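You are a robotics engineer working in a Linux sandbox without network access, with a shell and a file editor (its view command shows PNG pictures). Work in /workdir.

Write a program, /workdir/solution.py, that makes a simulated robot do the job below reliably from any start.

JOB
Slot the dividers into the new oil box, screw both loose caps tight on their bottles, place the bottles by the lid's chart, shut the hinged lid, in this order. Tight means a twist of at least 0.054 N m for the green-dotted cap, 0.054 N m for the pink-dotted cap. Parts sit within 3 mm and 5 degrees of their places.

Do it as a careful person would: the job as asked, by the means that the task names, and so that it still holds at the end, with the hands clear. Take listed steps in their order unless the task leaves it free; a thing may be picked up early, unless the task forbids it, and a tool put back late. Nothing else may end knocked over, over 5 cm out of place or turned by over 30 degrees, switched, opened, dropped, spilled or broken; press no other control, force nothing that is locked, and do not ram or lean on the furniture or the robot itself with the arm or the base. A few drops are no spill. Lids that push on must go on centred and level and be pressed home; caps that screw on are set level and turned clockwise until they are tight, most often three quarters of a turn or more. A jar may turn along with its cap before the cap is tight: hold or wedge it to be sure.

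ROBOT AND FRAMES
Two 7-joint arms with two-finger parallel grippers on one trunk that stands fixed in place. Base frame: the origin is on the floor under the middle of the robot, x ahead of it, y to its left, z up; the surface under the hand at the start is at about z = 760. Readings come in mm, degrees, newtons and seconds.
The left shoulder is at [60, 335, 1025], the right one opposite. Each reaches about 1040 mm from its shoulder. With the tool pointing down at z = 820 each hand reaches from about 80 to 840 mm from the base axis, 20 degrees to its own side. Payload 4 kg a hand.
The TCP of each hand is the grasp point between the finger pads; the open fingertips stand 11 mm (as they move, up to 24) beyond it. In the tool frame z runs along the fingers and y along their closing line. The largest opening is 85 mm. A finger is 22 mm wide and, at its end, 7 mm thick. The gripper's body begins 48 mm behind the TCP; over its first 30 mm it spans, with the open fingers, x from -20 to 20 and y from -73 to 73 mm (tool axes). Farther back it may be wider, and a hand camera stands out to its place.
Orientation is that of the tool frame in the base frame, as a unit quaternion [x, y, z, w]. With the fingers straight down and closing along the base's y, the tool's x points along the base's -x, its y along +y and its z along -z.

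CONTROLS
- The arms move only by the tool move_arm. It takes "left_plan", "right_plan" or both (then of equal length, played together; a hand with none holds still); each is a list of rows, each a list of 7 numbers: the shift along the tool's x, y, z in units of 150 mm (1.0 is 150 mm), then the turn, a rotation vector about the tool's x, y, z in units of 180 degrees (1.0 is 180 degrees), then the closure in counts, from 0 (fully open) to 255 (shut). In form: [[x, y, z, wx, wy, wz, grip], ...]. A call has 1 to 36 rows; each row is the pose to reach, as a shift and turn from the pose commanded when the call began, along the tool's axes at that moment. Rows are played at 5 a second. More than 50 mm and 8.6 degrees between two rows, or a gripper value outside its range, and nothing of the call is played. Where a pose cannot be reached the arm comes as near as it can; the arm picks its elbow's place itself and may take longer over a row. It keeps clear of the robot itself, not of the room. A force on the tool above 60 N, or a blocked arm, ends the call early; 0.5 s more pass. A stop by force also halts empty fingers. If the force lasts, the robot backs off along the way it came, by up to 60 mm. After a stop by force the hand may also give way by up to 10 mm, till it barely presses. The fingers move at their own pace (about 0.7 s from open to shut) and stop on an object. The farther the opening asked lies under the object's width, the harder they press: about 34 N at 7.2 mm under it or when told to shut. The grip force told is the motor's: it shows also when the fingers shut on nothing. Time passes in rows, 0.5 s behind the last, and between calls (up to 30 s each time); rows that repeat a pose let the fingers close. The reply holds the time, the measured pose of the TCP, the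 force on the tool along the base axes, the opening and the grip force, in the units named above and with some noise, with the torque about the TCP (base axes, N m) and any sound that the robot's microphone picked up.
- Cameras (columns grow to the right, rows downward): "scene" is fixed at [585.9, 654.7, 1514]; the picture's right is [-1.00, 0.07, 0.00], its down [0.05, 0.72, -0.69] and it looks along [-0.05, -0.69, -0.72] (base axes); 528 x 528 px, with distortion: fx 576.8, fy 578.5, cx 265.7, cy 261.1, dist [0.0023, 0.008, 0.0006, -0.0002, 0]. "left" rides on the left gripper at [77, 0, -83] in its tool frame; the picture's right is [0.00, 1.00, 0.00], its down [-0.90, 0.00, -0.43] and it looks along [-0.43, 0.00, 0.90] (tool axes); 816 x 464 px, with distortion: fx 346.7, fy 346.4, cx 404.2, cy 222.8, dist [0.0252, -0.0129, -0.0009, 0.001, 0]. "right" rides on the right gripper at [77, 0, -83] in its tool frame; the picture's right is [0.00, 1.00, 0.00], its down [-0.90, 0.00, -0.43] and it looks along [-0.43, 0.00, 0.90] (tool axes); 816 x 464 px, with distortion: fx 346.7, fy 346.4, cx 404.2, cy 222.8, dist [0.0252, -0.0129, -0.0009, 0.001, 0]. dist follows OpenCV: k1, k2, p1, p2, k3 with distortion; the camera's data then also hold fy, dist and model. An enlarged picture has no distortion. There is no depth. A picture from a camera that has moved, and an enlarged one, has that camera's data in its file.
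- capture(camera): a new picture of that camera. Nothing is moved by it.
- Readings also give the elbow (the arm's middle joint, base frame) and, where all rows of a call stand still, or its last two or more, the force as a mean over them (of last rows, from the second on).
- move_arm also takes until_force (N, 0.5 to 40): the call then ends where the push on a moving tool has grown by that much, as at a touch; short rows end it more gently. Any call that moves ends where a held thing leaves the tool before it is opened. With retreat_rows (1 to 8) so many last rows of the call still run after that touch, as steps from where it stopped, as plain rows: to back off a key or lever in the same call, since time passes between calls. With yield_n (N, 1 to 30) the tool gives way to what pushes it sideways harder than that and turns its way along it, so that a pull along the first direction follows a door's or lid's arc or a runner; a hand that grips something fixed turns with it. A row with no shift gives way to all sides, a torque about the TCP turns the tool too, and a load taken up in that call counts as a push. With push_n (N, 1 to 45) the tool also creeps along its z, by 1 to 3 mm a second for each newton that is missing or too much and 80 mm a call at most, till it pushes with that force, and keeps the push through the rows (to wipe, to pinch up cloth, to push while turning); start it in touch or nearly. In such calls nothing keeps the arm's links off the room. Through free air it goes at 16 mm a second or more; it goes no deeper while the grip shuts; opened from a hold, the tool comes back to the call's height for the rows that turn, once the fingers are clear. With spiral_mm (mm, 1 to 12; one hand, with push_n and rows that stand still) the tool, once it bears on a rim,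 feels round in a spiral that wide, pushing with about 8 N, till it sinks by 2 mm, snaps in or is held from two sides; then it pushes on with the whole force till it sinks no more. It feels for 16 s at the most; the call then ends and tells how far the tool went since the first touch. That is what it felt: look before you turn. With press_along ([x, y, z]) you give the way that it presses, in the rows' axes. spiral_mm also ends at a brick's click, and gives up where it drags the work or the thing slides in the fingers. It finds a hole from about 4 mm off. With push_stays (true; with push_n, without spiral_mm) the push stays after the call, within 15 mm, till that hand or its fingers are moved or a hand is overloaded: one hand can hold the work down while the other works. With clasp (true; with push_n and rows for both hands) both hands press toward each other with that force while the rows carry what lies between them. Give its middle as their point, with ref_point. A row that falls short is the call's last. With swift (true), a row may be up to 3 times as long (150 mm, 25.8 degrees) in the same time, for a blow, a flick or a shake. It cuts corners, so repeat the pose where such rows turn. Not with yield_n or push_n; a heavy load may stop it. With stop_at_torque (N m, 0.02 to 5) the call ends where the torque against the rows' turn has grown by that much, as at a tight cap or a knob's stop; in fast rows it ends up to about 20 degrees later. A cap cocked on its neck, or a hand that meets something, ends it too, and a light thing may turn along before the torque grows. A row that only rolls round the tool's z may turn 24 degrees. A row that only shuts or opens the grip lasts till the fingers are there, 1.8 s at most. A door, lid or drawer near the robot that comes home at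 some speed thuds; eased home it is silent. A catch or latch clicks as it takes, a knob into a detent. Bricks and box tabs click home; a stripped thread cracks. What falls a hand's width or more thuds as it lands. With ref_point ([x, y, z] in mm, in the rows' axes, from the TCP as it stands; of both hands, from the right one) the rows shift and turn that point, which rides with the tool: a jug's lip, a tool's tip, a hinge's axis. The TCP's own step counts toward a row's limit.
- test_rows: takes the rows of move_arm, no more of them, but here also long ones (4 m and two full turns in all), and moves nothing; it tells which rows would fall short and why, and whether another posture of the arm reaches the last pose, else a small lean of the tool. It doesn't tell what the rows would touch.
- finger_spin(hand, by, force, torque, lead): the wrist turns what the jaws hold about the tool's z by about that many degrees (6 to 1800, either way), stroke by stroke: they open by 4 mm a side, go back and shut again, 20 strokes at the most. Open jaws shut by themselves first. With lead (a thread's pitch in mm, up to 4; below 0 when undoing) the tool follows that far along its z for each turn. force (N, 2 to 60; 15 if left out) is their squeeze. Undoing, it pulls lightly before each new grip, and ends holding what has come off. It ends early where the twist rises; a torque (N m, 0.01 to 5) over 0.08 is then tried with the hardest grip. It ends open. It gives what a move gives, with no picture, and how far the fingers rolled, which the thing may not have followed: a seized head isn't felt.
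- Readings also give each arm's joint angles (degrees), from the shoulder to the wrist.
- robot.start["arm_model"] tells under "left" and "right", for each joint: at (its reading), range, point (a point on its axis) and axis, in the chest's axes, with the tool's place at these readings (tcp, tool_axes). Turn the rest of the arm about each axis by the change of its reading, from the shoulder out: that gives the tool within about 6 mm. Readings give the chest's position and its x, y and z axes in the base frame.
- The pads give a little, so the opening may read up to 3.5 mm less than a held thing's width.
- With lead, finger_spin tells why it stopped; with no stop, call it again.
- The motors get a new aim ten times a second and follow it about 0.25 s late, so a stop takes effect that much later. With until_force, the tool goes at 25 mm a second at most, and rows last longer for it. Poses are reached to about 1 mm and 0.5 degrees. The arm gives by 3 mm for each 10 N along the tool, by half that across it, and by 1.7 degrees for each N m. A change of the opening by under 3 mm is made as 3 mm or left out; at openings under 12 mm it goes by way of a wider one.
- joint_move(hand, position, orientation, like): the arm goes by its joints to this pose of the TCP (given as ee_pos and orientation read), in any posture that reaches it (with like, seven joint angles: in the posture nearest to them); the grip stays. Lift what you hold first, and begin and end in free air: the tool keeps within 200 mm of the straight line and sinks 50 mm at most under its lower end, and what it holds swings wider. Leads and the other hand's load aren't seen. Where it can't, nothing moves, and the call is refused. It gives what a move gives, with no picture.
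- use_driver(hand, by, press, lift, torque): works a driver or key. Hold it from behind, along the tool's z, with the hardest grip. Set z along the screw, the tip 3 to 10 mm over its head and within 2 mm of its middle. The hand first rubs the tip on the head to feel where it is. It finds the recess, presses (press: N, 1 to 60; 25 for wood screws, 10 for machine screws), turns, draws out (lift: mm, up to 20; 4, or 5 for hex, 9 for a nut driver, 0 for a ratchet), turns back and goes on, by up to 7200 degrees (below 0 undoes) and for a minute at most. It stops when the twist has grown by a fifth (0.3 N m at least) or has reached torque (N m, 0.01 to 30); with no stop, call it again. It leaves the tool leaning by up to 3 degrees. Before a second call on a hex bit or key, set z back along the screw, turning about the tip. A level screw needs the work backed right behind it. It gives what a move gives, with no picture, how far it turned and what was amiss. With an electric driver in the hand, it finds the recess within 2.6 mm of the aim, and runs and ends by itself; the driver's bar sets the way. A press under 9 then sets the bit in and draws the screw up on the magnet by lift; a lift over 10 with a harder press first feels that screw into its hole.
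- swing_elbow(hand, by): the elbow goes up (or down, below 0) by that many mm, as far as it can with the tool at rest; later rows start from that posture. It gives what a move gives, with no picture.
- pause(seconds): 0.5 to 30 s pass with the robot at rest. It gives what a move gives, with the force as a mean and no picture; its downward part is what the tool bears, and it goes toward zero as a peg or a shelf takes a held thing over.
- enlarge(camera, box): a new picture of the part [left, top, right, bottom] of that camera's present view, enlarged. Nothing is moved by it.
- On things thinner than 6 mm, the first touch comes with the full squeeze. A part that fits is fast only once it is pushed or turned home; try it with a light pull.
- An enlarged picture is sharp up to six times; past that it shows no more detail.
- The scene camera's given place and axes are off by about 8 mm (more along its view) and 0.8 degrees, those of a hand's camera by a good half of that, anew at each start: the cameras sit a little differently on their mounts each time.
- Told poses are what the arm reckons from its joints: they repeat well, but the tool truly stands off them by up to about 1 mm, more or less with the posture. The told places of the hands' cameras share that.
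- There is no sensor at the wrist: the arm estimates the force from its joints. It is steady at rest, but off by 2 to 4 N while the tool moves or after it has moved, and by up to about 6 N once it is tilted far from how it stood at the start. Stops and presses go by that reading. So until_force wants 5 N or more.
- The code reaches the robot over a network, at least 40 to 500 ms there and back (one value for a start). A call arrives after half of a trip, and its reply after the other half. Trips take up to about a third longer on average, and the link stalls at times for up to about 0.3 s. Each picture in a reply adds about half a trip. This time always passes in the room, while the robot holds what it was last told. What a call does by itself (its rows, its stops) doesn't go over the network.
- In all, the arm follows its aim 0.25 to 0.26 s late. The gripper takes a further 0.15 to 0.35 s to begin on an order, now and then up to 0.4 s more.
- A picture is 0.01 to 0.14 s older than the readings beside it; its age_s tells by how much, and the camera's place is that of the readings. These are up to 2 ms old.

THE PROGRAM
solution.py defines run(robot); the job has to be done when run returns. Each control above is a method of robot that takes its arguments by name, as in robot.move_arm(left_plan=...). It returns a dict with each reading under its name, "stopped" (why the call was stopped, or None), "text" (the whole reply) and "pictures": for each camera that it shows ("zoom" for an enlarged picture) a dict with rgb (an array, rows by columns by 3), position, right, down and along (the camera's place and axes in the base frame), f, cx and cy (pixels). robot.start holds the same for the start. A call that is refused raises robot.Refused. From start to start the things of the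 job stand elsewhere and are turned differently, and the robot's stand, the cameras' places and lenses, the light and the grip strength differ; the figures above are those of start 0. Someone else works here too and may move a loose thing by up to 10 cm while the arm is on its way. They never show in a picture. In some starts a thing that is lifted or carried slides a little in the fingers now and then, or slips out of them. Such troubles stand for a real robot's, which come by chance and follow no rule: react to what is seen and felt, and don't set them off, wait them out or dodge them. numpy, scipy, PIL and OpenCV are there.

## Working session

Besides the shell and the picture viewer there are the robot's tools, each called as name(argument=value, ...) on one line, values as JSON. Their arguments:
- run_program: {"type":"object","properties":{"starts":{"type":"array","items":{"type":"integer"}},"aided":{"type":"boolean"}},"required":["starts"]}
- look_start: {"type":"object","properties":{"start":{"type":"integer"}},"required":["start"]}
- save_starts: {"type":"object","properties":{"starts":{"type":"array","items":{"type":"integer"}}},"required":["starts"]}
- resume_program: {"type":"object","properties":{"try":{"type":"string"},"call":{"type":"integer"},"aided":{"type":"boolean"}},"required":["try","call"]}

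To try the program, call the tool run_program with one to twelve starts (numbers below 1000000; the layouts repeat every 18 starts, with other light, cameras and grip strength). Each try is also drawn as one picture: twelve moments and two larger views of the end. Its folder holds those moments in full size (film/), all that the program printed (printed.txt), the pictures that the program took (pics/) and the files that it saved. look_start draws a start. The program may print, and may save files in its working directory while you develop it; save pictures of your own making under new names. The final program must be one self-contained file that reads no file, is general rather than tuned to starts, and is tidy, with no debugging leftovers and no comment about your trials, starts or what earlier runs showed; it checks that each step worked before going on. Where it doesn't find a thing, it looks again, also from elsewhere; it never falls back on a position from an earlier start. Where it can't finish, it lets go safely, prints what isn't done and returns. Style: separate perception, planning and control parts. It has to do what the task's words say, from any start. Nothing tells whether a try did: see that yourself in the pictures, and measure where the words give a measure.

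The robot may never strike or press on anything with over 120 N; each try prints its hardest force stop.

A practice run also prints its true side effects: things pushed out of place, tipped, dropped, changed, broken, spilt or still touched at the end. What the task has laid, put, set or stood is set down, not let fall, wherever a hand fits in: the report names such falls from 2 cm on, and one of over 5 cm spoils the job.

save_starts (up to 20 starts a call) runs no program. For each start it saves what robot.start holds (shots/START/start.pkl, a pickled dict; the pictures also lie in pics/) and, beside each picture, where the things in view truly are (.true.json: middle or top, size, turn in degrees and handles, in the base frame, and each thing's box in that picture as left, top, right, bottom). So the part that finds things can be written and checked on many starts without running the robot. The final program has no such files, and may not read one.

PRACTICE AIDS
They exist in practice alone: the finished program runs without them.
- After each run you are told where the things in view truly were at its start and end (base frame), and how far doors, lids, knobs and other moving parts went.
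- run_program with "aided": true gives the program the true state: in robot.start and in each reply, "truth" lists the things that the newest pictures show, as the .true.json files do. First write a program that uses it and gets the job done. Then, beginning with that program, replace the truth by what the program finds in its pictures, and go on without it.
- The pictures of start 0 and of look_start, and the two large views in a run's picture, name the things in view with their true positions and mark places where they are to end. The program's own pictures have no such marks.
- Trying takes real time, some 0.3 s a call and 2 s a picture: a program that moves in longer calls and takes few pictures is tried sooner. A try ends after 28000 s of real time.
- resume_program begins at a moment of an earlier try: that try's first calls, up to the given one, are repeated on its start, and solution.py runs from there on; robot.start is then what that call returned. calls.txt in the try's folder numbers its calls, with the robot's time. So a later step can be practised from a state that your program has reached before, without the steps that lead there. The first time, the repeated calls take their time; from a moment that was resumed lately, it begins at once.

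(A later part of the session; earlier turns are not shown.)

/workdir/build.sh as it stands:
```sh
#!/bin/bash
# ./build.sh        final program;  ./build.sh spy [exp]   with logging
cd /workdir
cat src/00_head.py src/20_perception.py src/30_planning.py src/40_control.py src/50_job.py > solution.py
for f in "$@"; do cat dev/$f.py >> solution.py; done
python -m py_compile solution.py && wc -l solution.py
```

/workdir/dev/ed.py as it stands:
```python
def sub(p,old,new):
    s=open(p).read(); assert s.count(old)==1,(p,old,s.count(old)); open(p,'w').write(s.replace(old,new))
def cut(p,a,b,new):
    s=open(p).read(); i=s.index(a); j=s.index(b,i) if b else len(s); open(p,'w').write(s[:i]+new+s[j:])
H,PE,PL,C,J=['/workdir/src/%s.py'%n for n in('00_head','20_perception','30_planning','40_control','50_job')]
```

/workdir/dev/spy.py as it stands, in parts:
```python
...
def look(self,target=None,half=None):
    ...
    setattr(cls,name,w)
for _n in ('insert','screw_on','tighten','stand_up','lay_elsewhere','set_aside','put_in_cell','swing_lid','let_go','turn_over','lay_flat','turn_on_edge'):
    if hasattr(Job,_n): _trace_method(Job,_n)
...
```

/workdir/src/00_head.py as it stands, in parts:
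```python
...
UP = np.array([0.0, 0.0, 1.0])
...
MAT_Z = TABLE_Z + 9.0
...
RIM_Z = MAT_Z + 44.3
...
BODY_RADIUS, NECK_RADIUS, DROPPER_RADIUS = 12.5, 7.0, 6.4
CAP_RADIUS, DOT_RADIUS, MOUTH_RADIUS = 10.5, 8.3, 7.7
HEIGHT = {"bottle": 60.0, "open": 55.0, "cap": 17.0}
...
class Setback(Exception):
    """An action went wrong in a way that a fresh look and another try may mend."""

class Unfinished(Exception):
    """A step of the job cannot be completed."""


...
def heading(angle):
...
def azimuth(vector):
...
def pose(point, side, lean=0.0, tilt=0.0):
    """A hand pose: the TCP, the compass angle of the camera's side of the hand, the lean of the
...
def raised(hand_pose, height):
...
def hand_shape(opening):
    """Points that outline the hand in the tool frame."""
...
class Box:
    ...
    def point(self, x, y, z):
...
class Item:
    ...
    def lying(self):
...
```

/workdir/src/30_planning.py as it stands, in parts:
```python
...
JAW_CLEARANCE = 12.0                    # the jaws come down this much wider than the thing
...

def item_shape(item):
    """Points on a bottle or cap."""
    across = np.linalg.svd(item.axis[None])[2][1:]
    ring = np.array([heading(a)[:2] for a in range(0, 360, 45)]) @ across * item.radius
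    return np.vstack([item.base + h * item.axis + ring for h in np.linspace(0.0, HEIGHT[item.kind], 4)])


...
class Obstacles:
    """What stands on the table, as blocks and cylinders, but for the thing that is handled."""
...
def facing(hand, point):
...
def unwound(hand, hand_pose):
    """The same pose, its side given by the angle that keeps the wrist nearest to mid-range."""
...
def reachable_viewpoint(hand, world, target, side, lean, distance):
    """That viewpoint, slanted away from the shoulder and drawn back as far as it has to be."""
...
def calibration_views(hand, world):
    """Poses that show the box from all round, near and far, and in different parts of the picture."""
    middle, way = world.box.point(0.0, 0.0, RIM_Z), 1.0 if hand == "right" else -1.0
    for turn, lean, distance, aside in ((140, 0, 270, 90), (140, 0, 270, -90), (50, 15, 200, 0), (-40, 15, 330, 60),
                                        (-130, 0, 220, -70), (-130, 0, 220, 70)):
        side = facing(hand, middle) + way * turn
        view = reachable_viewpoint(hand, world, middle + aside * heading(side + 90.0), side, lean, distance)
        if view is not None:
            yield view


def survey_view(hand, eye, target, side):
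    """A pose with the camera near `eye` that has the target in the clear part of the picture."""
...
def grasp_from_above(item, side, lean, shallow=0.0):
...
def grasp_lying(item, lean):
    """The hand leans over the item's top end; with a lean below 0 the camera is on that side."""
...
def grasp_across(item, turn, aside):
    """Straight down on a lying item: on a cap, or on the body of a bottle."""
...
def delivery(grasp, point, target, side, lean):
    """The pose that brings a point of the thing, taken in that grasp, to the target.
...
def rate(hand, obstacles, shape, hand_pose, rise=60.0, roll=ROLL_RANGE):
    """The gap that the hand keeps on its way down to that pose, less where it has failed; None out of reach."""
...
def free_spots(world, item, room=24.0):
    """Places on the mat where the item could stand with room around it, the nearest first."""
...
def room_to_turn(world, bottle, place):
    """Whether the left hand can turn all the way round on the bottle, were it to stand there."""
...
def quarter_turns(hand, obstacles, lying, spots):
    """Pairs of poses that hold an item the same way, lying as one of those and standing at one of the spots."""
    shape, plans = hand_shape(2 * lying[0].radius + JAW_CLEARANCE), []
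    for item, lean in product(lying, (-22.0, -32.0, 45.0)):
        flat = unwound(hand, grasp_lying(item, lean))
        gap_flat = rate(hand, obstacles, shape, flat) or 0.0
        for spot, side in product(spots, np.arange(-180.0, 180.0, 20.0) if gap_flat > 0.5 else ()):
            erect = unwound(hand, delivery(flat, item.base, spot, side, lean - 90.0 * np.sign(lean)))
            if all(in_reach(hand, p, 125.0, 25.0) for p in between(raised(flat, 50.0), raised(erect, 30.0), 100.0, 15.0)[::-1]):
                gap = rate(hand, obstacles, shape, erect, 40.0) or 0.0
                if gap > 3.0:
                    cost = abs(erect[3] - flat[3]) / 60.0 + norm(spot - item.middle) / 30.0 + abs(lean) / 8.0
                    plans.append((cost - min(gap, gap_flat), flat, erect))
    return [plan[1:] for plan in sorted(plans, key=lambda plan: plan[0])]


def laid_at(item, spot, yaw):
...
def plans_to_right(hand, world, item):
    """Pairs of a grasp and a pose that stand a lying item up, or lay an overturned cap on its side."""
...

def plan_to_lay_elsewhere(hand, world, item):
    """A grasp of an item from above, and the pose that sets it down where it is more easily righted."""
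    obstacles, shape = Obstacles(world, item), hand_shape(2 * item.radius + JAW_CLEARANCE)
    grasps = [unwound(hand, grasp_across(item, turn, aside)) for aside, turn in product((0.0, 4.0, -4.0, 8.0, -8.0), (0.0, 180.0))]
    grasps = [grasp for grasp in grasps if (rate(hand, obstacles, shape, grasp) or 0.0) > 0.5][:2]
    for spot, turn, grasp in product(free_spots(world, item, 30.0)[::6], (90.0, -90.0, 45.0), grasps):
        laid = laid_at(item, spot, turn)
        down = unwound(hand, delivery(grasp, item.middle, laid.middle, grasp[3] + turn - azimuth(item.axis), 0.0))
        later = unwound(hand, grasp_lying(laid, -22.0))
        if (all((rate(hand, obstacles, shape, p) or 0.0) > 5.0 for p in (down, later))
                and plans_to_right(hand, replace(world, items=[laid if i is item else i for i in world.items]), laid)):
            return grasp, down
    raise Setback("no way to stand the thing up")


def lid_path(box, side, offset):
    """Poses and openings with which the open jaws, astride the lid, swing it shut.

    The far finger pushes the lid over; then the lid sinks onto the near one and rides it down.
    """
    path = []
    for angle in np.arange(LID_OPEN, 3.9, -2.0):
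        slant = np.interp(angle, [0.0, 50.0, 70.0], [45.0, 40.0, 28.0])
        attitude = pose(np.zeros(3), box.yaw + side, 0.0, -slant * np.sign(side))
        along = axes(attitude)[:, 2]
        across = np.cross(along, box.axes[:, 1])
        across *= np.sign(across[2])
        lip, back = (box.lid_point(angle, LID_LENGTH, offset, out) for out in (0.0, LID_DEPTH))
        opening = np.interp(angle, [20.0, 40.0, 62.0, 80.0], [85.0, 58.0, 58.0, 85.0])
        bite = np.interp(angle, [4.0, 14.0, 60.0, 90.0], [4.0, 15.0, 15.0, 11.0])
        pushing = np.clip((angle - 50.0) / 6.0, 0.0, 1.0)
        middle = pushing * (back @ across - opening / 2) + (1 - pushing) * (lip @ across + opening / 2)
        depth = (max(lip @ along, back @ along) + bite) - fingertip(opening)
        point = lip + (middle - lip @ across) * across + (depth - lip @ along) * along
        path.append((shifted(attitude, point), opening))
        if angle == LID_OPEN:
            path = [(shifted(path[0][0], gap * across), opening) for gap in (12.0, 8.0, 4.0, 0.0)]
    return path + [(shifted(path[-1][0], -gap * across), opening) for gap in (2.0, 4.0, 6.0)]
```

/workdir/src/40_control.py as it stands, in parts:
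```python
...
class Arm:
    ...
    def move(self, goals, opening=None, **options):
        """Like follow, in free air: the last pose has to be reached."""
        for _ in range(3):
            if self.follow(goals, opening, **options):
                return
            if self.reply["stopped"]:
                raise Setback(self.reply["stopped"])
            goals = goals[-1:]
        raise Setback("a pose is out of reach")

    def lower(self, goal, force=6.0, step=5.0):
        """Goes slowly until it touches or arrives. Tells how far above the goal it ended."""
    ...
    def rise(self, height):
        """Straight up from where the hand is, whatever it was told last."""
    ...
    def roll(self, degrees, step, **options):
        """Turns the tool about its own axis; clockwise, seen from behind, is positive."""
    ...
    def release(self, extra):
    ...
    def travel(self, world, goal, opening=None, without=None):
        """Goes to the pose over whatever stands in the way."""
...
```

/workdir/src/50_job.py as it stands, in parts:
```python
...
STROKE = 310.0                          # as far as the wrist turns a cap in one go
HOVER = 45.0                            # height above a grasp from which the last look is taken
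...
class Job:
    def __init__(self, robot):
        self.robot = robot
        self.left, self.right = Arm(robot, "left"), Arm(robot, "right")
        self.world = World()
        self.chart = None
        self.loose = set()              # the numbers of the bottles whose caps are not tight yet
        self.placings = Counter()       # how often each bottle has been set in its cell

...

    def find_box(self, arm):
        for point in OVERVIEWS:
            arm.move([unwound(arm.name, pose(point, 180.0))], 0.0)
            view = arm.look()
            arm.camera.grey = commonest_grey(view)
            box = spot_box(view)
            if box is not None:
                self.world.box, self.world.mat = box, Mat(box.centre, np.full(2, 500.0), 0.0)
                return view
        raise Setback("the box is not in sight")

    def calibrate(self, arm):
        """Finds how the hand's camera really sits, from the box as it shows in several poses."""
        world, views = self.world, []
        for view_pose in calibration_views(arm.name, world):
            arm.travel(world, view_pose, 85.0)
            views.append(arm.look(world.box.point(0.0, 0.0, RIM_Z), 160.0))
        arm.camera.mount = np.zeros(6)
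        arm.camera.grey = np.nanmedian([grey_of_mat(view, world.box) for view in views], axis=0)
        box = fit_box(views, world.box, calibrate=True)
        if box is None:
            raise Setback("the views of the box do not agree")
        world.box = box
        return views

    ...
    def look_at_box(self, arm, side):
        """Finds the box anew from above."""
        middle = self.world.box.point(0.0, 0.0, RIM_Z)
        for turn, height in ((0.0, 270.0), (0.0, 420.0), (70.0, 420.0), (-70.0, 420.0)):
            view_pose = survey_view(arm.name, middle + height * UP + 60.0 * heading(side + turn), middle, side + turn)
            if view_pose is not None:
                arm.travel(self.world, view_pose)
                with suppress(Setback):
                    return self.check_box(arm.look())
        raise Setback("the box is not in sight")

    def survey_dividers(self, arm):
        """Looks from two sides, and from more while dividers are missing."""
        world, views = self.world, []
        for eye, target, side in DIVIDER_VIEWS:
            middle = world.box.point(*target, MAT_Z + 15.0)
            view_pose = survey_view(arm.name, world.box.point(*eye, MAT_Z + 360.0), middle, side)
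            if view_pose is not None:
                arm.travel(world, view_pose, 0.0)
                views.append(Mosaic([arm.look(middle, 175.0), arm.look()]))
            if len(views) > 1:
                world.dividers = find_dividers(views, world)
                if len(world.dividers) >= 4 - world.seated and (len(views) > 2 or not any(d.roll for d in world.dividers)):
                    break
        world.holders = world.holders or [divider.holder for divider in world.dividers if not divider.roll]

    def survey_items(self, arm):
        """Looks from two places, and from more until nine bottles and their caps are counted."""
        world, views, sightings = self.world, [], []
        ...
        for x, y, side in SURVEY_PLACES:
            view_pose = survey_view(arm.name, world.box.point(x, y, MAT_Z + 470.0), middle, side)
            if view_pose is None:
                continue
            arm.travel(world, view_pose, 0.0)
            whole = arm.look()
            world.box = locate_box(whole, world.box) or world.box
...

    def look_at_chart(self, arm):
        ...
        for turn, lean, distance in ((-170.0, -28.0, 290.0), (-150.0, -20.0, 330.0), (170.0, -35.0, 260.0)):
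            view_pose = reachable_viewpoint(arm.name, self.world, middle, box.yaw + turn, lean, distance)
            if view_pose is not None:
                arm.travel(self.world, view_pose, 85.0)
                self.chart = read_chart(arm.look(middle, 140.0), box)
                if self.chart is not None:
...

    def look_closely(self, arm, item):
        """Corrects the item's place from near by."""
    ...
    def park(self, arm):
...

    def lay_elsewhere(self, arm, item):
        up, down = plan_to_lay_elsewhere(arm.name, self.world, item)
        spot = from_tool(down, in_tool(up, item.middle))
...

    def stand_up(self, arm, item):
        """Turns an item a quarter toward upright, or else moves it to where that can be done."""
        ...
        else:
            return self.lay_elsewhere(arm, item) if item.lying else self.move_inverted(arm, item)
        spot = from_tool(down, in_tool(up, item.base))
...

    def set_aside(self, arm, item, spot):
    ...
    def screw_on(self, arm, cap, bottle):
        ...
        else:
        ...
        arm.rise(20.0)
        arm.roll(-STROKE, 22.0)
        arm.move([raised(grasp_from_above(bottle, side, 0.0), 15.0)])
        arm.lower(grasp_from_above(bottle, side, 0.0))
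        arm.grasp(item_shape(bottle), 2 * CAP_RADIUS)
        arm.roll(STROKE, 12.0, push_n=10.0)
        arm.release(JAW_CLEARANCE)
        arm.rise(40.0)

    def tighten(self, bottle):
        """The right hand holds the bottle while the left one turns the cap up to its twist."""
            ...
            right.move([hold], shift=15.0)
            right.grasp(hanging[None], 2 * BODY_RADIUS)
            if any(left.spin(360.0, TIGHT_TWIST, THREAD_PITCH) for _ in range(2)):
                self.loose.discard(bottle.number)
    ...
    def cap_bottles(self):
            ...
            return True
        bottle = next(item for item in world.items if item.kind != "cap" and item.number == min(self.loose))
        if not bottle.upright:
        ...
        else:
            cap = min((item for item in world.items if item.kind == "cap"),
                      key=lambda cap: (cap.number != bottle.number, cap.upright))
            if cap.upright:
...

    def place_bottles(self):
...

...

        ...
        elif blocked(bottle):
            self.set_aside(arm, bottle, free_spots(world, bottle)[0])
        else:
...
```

```bash
cd /workdir/dev && cat > e1.py <<'E'
from ed import *
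sub(PL,'''def item_shape(item):''','''def first(options, complaint):
    for option in options:
        return option
    raise Setback(complaint)


def item_shape(item):''')
sub(PL,'''    shape, plans = hand_shape(2 * lying[0].radius + JAW_CLEARANCE), []
    for item, lean in product(lying, (-22.0, -32.0, 45.0)):
        flat = unwound(hand, grasp_lying(item, lean))
''','''    shape, plans = hand_shape(2 * CAP_RADIUS + JAW_CLEARANCE), []
    for item, lean in product(lying, (-22.0, -32.0, 45.0)):
        flat = unwound(hand, grasp_lying(item, lean))
''')
cut(PL,'def plan_to_lay_elsewhere','def lid_path','''def plan_to_move_fallen(hand, world, item):
    """A grasp of a fallen item from above, and the pose that sets it down where it is more easily righted."""
    obstacles, shape = Obstacles(world, item), hand_shape(2 * item.radius + JAW_CLEARANCE)
    turns = (0.0, 180.0) if item.lying else np.arange(0.0, 360.0, 30.0)
    grasps = [unwound(hand, grasp_across(item, turn, aside)) for aside, turn in product((0.0, -4.0, 4.0, -8.0, 8.0), turns)]
    grasps = [grasp for grasp in grasps if (rate(hand, obstacles, shape, grasp) or 0.0) > 0.5][:2]
    for spot, turn, grasp in product(free_spots(world, item, 30.0)[::6], (90.0, -90.0, 45.0), grasps):
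        laid = laid_at(item, spot, turn) if item.lying else replace(item, base=spot + HEIGHT[item.kind] * UP)
        down = unwound(hand, delivery(grasp, item.middle, laid.middle, grasp[3] + turn - azimuth(item.axis), 0.0))
        later = replace(world, items=[laid if other is item else other for other in world.items])
        if (rate(hand, obstacles, shape, down) or 0.0) > 5.0 and plans_to_right(hand, later, laid):
            return grasp, down
    raise Setback("no way to stand the thing up")


''')
sub(J,'''    def lay_elsewhere(self, arm, item):
        up, down = plan_to_lay_elsewhere(arm.name, self.world, item)''','''    def move_fallen(self, arm, item):
        up, down = plan_to_move_fallen(arm.name, self.world, item)''')
sub(J,'return self.lay_elsewhere(arm, item) if item.lying else self.move_inverted(arm, item)','return self.move_fallen(arm, item)')
# views
sub(J,'''    def find_box(self, arm):''','''    def aim(self, arm, view_pose, opening=None):
        """Takes the hand's camera to the viewpoint, if there is one. Tells whether it got there."""
        if view_pose is None:
            return False
        if arm.twisted:
            self.park(arm)
        try:
            arm.travel(self.world, view_pose, opening)
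        except OutOfReach:
            return False
        return True

    def find_box(self, arm):''')
sub(H,'''class Unfinished(Exception):''','''class OutOfReach(Setback):
    """The arm fell short of a pose."""


class Unfinished(Exception):''')
sub(C,'raise Setback("a pose is out of reach")','raise OutOfReach("a pose is out of reach")')
sub(J,'''            arm.travel(world, view_pose, 85.0)
            views.append(arm.look(world.box.point(0.0, 0.0, RIM_Z), 160.0))
''','''            if self.aim(arm, view_pose, 85.0):
                views.append(arm.look(world.box.point(0.0, 0.0, RIM_Z), 160.0))
        if len(views) < 3:
            raise Setback("the box cannot be seen from enough sides")
''')
sub(PL,'''        view = reachable_viewpoint(hand, world, middle + aside * heading(side + 90.0), side, lean, distance)
        if view is not None:
            yield view
''','''        yield reachable_viewpoint(hand, world, middle + aside * heading(side + 90.0), side, lean, distance)
''')
sub(J,'''            view_pose = survey_view(arm.name, middle + height * UP + 60.0 * heading(side + turn), middle, side + turn)
            if view_pose is not None:
                arm.travel(self.world, view_pose)
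''','''            if self.aim(arm, survey_view(arm.name, middle + height * UP + 60.0 * heading(side + turn), middle, side + turn)):
''')
sub(J,'''            view_pose = survey_view(arm.name, world.box.point(*eye, MAT_Z + 360.0), middle, side)
            if view_pose is not None:
                arm.travel(world, view_pose, 0.0)
''','''            if self.aim(arm, survey_view(arm.name, world.box.point(*eye, MAT_Z + 360.0), middle, side), 0.0):
''')
sub(J,'''            view_pose = survey_view(arm.name, world.box.point(x, y, MAT_Z + 470.0), middle, side)
            if view_pose is None:
                continue
            arm.travel(world, view_pose, 0.0)
''','''            if not self.aim(arm, survey_view(arm.name, world.box.point(x, y, MAT_Z + 470.0), middle, side), 0.0):
                continue
''')
sub(J,'''            view_pose = reachable_viewpoint(arm.name, self.world, middle, box.yaw + turn, lean, distance)
            if view_pose is not None:
                arm.travel(self.world, view_pose, 85.0)
''','''            if self.aim(arm, reachable_viewpoint(arm.name, self.world, middle, box.yaw + turn, lean, distance), 85.0):
''')
# caps
sub(J,'''        arm.roll(-STROKE, 22.0)
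        arm.move([raised(grasp_from_above(bottle, side, 0.0), 15.0)])
        arm.lower(grasp_from_above(bottle, side, 0.0))
        arm.grasp(item_shape(bottle), 2 * CAP_RADIUS)
        arm.roll(STROKE, 12.0, push_n=10.0)
        arm.release(JAW_CLEARANCE)
        arm.rise(40.0)
''','''        self.strokes[bottle.number] = 1
        arm.roll(-STROKE, 22.0)
        self.run_down(arm, bottle)

    def run_down(self, arm, bottle):
        """Gives the cap that sits on a bottle one more stroke."""
        side = facing(arm.name, bottle.base) + STROKE / 2
        arm.travel(self.world, raised(grasp_from_above(bottle, side, 0.0), HOVER), 2 * CAP_RADIUS + JAW_CLEARANCE)
        self.look_closely(arm, bottle)
        arm.move([raised(grasp_from_above(bottle, side, 0.0), 22.0)])
        if arm.lower(grasp_from_above(bottle, side, 0.0)) > 2.0:
            raise Setback("the fingers came down on something")
        arm.grasp(item_shape(bottle), 2 * CAP_RADIUS)
        arm.load = None
        arm.roll(STROKE, 12.0, push_n=10.0)
        self.strokes[bottle.number] += 1
        arm.release(JAW_CLEARANCE)
        arm.rise(40.0)
''')
sub(J,'''        self.placings = Counter() ''','''        self.strokes = Counter()        # how often each of those caps has been turned on its neck
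        self.placings = Counter() ''')
sub(J,'''            right.grasp(hanging[None], 2 * BODY_RADIUS)
''','''            strokes = self.strokes.pop(bottle.number)       # a cap that came up alone has to be run down anew
            right.grasp(hanging[None], 2 * BODY_RADIUS)
            self.strokes[bottle.number] = strokes
''')
cut(J,'        bottle = next(item for item in world.items','        else:\n            cap = min(','''        bottle = first((item for item in world.items if item.kind != "cap" and item.number == min(self.loose)),
                       "a bottle is missing")
        if not bottle.upright:
            self.stand_up(arm, bottle)
        elif bottle.kind == "bottle" and self.strokes[bottle.number] >= 2:
            self.tighten(bottle)
        elif not room_to_turn(world, bottle, bottle.base):
            spots = (spot for spot in free_spots(world, bottle) if room_to_turn(world, bottle, spot))
            self.set_aside(arm, bottle, first(spots, "no room to turn the cap"))
        elif bottle.kind == "bottle":
            self.run_down(arm, bottle)
''')
sub(J,'self.set_aside(arm, bottle, free_spots(world, bottle)[0])','self.set_aside(arm, bottle, first(free_spots(world, bottle), "no free place on the mat"))')
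E
python e1.py && cd .. && sed -i "s/'lay_elsewhere'/'move_fallen','run_down'/" dev/spy.py && ./build.sh spy exp && cat src/20_perception.py | sed -n 1,330p
```

```text
2279 solution.py

# ======================================================================================
# Perception
# ======================================================================================

class Camera:
    """A hand's camera: how it really sits on its mount, and how the grey mat looks to it."""

    def __init__(self):
        self.mount = np.zeros(6)        # shift and turn off its told pose, in the tool's axes
        self.grey = np.full(3, 110.0)


class View:
    """One picture. Its colours count in units of the mat's; where the fingers show it has none."""

    def __init__(self, camera, picture, hand_pose, opening):
        self.camera, self.picture, self.tcp, self.tool = camera, picture, hand_pose[:3], axes(hand_pose)
        self.rgb = picture["rgb"].astype(np.float32)
        finger = finger_shape(opening)
        for part, mirror in product((finger[:70], finger[70:105], finger[105:]), (1.0, -1.0)):
            pixels = self.project(self.tcp + part * [1.0, mirror, 1.0] @ self.tool.T)
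            cv2.fillConvexPoly(self.rgb, cv2.convexHull(np.clip(pixels, -3e3, 3e3).astype(np.int32)), (np.nan,) * 3)

    @property
    def position(self):
        return self.tcp + self.tool @ (CAMERA_AT + self.camera.mount[:3])

    @property
    def turn(self):
        return rotation(self.tool @ self.camera.mount[3:])

    def project(self, points):
        picture = self.picture
        local = (points - self.position) @ (self.turn @ np.c_[picture["right"], picture["down"], picture["along"]])
        x, y = np.clip(np.moveaxis(local[..., :2] / np.maximum(local[..., 2:], 1.0), -1, 0), -1.6, 1.6)
        if "dist" in picture:
            k1, k2, p1, p2, k3 = picture["dist"]
            r2 = np.minimum(x * x + y * y, 2.5)
            swell = 1.0 + r2 * (k1 + r2 * (k2 + r2 * k3)) + 2 * (p1 * y + p2 * x)
            x, y = x * swell + p2 * r2, y * swell + p1 * r2
        return np.stack([picture["cx"] + picture["f"] * x, picture["cy"] + picture.get("fy", picture["f"]) * y], -1)

    def colours(self, points):
        """The colours seen at a list or a table of points; NaN where they are out of sight."""
        pixels = self.project(points).astype(np.float32)
        seen = cv2.remap(self.rgb, pixels.reshape(-1, *pixels.shape[-2:]), None, cv2.INTER_LINEAR,
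                         borderMode=cv2.BORDER_CONSTANT, borderValue=(np.nan,) * 3)
        return seen.reshape(points.shape) / self.camera.grey.astype(np.float32)


def zoom_box(sample, hand_pose, target, half):
    """The part of a hand camera's picture, like the sample, that shows the target."""
    size, ray = np.array(sample["rgb"].shape[1::-1]), in_tool(hand_pose, target) - CAMERA_AT
    right, down = np.array([0.0, 1.0, 0.0]), np.cross(CAMERA_ALONG, [0.0, 1.0, 0.0])
    scale = sample["f"] / (ray @ CAMERA_ALONG)
    reach = size * np.clip(scale * half / size[0], 1.0 / 12.0, 0.5)
    middle = np.clip([sample["cx"] + scale * ray @ right, sample["cy"] + scale * ray @ down], reach, size - reach)
    return [int(edge) for edge in np.r_[middle - reach, middle + reach]]


class Mosaic:
    """Several pictures from one place, the sharpest first."""

    def __init__(self, views):
        self.views, self.position = views, views[0].position

    def colours(self, points):
        seen = self.views[0].colours(points)
        for view in self.views[1:]:
            if np.isnan(seen).any():
                seen = np.where(np.isnan(seen), view.colours(points), seen)
        return seen


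class Sheet:
    """A level grid of points, to which pictures are rectified."""

    def __init__(self, low, high, step):
        self.step = step
        self.xy = np.stack(np.meshgrid(*(np.arange(a, b, step) for a, b in zip(low, high)), indexing="ij"), -1)

    def at(self, height):
        return np.dstack([self.xy, np.full(self.xy.shape[:2], height)])

    def offsets(self, reach):
        """The points of a filter's window, from its middle."""
        ticks = self.step * np.arange(-(reach // self.step), reach // self.step + 1)
        return np.stack(np.meshgrid(ticks, ticks, indexing="ij"), -1)

    def ring(self, inner, outer):
        radius = norm(self.offsets(outer))
        return ((inner <= radius) & (radius <= outer)).astype(np.uint8)

    def patches(self, mask):
        """The rectangle round each patch of the mask: middle, length, width and direction."""
        for outline in cv2.findContours(mask.astype(np.uint8), cv2.RETR_EXTERNAL, cv2.CHAIN_APPROX_SIMPLE)[0]:
            middle, sides, angle = cv2.minAreaRect(self.xy[outline[:, 0, 1], outline[:, 0, 0]].astype(np.float32))
            yield np.array(middle), max(sides), min(sides), angle + 90.0 * (sides[1] > sides[0])


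def mean_over(image, window):
    """The mean in a window round each point, of the part that is in sight."""
    seen = np.isfinite(image)
    total, share = (cv2.filter2D(layer.astype(np.float32), -1, (window / window.sum()).astype(np.float32),
                                 borderType=cv2.BORDER_CONSTANT) for layer in (np.where(seen, image, 0.0), seen))
    return np.where(share > 0.6, total / np.maximum(share, 0.6), np.nan)


def ramp(value, low, high):
    return np.clip((value - low) / (high - low), 0.0, 1.0)


def warmth(colours):
    return colours[..., 0] - colours[..., 2]


def whiteness(colours):
    return np.minimum(np.minimum(colours[..., 0], colours[..., 1]), colours[..., 2])


def greyness(colours):
    """Zero on white, grey and black, and the lower the stronger a colour is."""
    return whiteness(colours) + whiteness(-colours)


def saturation(colours):
    return greyness(colours) / (whiteness(-colours) - 0.05)


def paleness(colours):
    """Like whiteness, but lower on light colours."""
    return np.maximum(whiteness(colours) + 0.5 * greyness(colours), 0.0)


def amber(colours):
    """Near 1 on the dark brown glass of the bottles."""
    red, green, _ = np.moveaxis(colours + 0.03, -1, 0)
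    return ramp(red / green, 1.15, 1.4) * ramp(-red, -1.2, -0.85)


def tint(colour):
    """A colour as a point that moves little when the light gets brighter or dimmer."""
    level = colour.mean() + 0.15
    return np.r_[colour / level, 0.35 * np.log(level)]


def woodiness(colours):
    """Near 1 on pale wood; near 0 on the mat, on white things and on strong colours."""
    red, green, blue = np.moveaxis(colours + 0.03, -1, 0)
    return ramp(red / (blue + 0.08), 1.12, 1.3) * ramp(blue / red, 0.25, 0.33) * ramp(green / red, 0.61, 0.68)


DOT_FEATURES = (lambda colours: -whiteness(colours), lambda colours: -greyness(colours))


# ---- fitting shapes to edges -----------------------------------------------------------

@dataclass
class Edges:
    """Points on the edges of a shape, with the edges' directions and the way out of the shape."""
    points: np.ndarray
    along: np.ndarray
    outward: np.ndarray

    def __add__(self, other):
        return Edges(*(np.vstack(pair) for pair in zip(vars(self).values(), vars(other).values())))

    def only(self, chosen):
        return Edges(*(part[chosen] for part in vars(self).values()))


def straight_edge(start, end, outward, step):
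    points = np.linspace(start, end, max(2, int(norm(end - start) / step)))
    return Edges(points, np.tile(unit(end - start), (len(points), 1)), np.tile(outward, (len(points), 1)))


def round_edge(middle, first, second, radius, angles):
    outward = np.cos(angles)[:, None] * first + np.sin(angles)[:, None] * second
    return Edges(middle + radius * outward, np.cross(np.cross(first, second), outward), outward)


def across_sight(edges, eye):
    """For each edge point, the way out of the shape as it is seen from there."""
    across = unit(np.cross(edges.along, edges.points - eye))
    return across * np.where(np.sum(across * edges.outward, axis=1) < 0, -1.0, 1.0)[:, None]


def best_match(views, shapes, outline, features, reach, step, share=75):
    """Of the shapes, each shifted by up to `reach`, the one whose outline stands out the most.

    Gives that shape, its shift, and the fall of a feature that `share` percent of the outline show.
    """
    shifts, best = lattice((-reach, -reach, 0.0), (reach, reach, 0.0), step), (-np.inf,)
    gaps = np.array([-1.0, 1.0])[:, None, None, None, None] * np.array([0.5, 0.8 + 0.5 * step])[:, None, None, None]
    for shape in shapes:
        falls = []
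        for view in views:
            edges = outline(shape, view.position)
            inside, outside = view.colours(edges.points + shifts[:, None] + gaps * across_sight(edges, view.position))
            falls.append(np.max([feature(inside) - feature(outside) for feature in features], axis=0))
        falls = np.concatenate(falls, axis=2)
        seen = np.isfinite(falls).all(axis=0)
        scores = np.nansum(np.clip(falls, -0.3, 0.8), axis=(0, 2)) / np.maximum(seen.sum(axis=1), 0.5 * seen.shape[1])
        k = scores.argmax()
        if scores[k] > best[0]:
            clear = np.percentile(falls[:, k, seen[k]].max(axis=0), 100 - share) if seen[k].mean() > 0.4 else 0.0
            best = (scores[k], shape, shifts[k], clear)
    return best[1:]


def trace(view, edges, feature, reach):
    """Where near each edge point the feature falls most steeply on the way out.

    Gives how far out that is, the size of the fall, and the normal of the plane of sight there.
    """
    rays, across = edges.points - view.position, across_sight(edges, view.position)
    pixel = np.median(norm(rays)) / view.picture["f"]
    blur = max(0.9 * pixel, 0.25)
    offsets = np.arange(-reach - 3 * blur, reach + 3.5 * blur, blur / 2)
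    line = edges.points[:, None] + offsets[:, None] * across[:, None]
    profiles = np.mean([feature(view.colours(line + aside * edges.along[:, None])) for aside in (-0.6, 0.0, 0.6)], axis=0)
    falls = np.nan_to_num(-5.0 * gaussian_filter1d(profiles, 2.0, axis=1, order=1, truncate=3.0))[:, 5:-5]
    peak = 1 + np.argmax(falls[:, 1:-1], axis=1)
    before, fall, after = (falls[np.arange(len(peak)), peak + k] for k in (-1, 0, 1))
    found = offsets[5 + peak] + blur / 2 * np.clip((after - before) / np.maximum(4 * fall - 2 * (before + after), 1e-6), -1, 1)
    fall = np.where((fall >= before) & (fall >= after), fall, 0.0)
    return found, fall, unit(np.cross(edges.along, rays + found[:, None] * across))


def settle(misses, guess, slack, scale):
    """The numbers, within about `slack` of the guess, that make the misses least, outliers aside."""
    def costs(change):
        miss = misses(guess + change * slack) / scale
        return np.r_[np.sign(miss) * np.sqrt(np.log1p(miss ** 2)), change]
    return guess + least_squares(costs, np.zeros(len(guess)), max_nfev=12).x * slack


# ---- the box, the mat and the chart ----------------------------------------------------

def spot_box(view):
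    """The rough place of the open box: a wooden rim with none outside it on three sides."""
    sheet = Sheet((250.0, -450.0), (900.0, 450.0), 2.0)
    wood = woodiness(view.colours(sheet.at(RIM_Z)))
    best = (0.45, None)
    for yaw in np.arange(-60.0, 61.0, 4.0):
        local = sheet.offsets(110.0) @ rotation(yaw * UP)[:2, :2]
        beyond = np.abs(local) - BOX_HALF
        out = beyond.max(axis=-1)
        sides = [(beyond[..., 0] == out) & (local[..., 0] < 0)] + [
            (beyond[..., 1] == out) & (s * local[..., 1] > 0) for s in (1, -1)]
        score = np.nan_to_num(np.min([mean_over(wood, side & (np.abs(out + 8.0) < 7.0))
                                      - mean_over(wood, side & (np.abs(out - 8.0) < 7.0)) for side in sides], axis=0))
        if score.max() > best[0]:
            best = (score.max(), Box(sheet.xy.reshape(-1, 2)[score.argmax()], yaw))
    return best[1]


def commonest_grey(view):
    """The usual colour of what is dull on the table; that is roughly the mat's."""
    colours = view.colours(lattice((350, -400, MAT_Z), (750, 400, MAT_Z), 8.0)) * view.camera.grey
    dull = colours[(colours[:, 2] > 0.75 * colours[:, 0]) & (colours[:, 1] > 40.0)]
    return np.median(dull, axis=0) if len(dull) else view.camera.grey


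def grey_of_mat(view, box):
    """The mat's colour in front of the box and to its right, as the camera gives it."""
    points = np.vstack([lattice((-120, -60, MAT_Z), (-85, 60, MAT_Z), 5.0), lattice((-60, -130, MAT_Z), (60, -95, MAT_Z), 5.0)])
    return np.nanmedian(view.colours(box.place(points)), axis=0) * view.camera.grey


def rim_edges(inner):
    """The outer or the inner edges of the rim in the box's frame, the hinge and the grooves left out."""
    half, edges = BOX_HALF - WALL * inner, []
    for axis, end in ((0, -1), (1, 1), (1, -1), (0, 1))[:3 + inner]:
        normal, along = np.eye(3)[axis] * end, np.eye(3)[1 - axis]
        middle, span = normal * half[axis] + RIM_Z * UP, along * (half[1 - axis] - 3.0)
        edge = straight_edge(middle - span, middle + span, normal * (-1 if inner else 1), 3.5)
        edges.append(edge.only(np.abs(np.abs(edge.points @ along) - CELL_PITCH[1 - axis] / 2) > 6.0 * inner))
    return sum(edges[1:], edges[0])


def fit_box(views, box, calibrate=False):
    """The box fitted to its rim in these views, or None. Can find the camera's mount as well."""
    camera = views[0].camera
    numbers = np.r_[box.centre, box.yaw, camera.mount]
    slack = np.r_[30.0, 30.0, 10.0, np.repeat([3.0, 0.4], 3)][:9 if calibrate else 3]
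    for reach in (11.0, 5.0, 2.0, 1.2):
        sightings = []
        for view, inner in product(views, (False, True)[:1 + (reach < 3.0)]):
            rim = rim_edges(inner)
            edges = Edges(box.place(rim.points), rim.along @ box.axes.T, rim.outward @ box.axes.T)
            over_mat = np.sum((view.position - edges.points) * edges.outward, axis=1, keepdims=True) < 0.0
            feature = whiteness if inner else lambda colours: warmth(colours) + over_mat * whiteness(colours)
            _, fall, normals = trace(view, edges, feature, reach)
            good = fall > (0.08 if inner else 0.17)
            sightings.append((view, rim.only(good), normals[good] @ view.turn))

        def misses(trial):
            camera.mount = np.r_[trial, numbers[len(trial):]][3:]
            there = Box(trial[:2], trial[2])
            return np.concatenate([np.sum((there.place(rim.points) - view.position) * (normals @ view.turn.T), axis=1)
                                   for view, rim, normals in sightings])

        numbers[:len(slack)] = settle(misses, numbers[:len(slack)], slack, reach / 3.0)
        box = Box(numbers[:2].copy(), numbers[2])
    close = np.abs(misses(numbers)) < 0.8
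    support = np.abs(np.vstack([rim.outward for _, rim, _ in sightings])[close, :2]).sum(axis=0)
    return box if np.all(support > 33 * len(views)) else None


def locate_box(view, guess):
    """The box where it was, or else wherever it now stands in the picture; or None."""
    box = fit_box([view], guess)
    if box is None:
        guess = spot_box(view)
        box = guess and fit_box([view], guess)
    return box


def find_mat(views, box):
    """The grey mat that the box stands on, or None."""
    sheet = Sheet(box.centre - 450.0, box.centre + 450.0, 2.0)
    seen = np.array([view.colours(sheet.at(MAT_Z)) for view in views])
    grey = np.any((saturation(seen) < 0.17) & (np.abs(whiteness(seen) - 0.9) < 0.4), axis=0)
    grey &= ~np.any((warmth(seen) > 0.9) & (woodiness(seen) < 0.2) & (saturation(seen) > 0.7), axis=0)
    grey = cv2.morphologyEx(grey.astype(np.uint8), cv2.MORPH_OPEN, sheet.ring(0.0, 10.0))
    for middle, length, width, yaw in sorted(sheet.patches(grey), key=lambda patch: -patch[1] * patch[2]):
        mat = Mat(middle, np.array([length, width]) / 2 - 0.5, yaw)
        if mat.margin(box.point(0.0, 0.0, MAT_Z)) > BOX_HALF.min():
```

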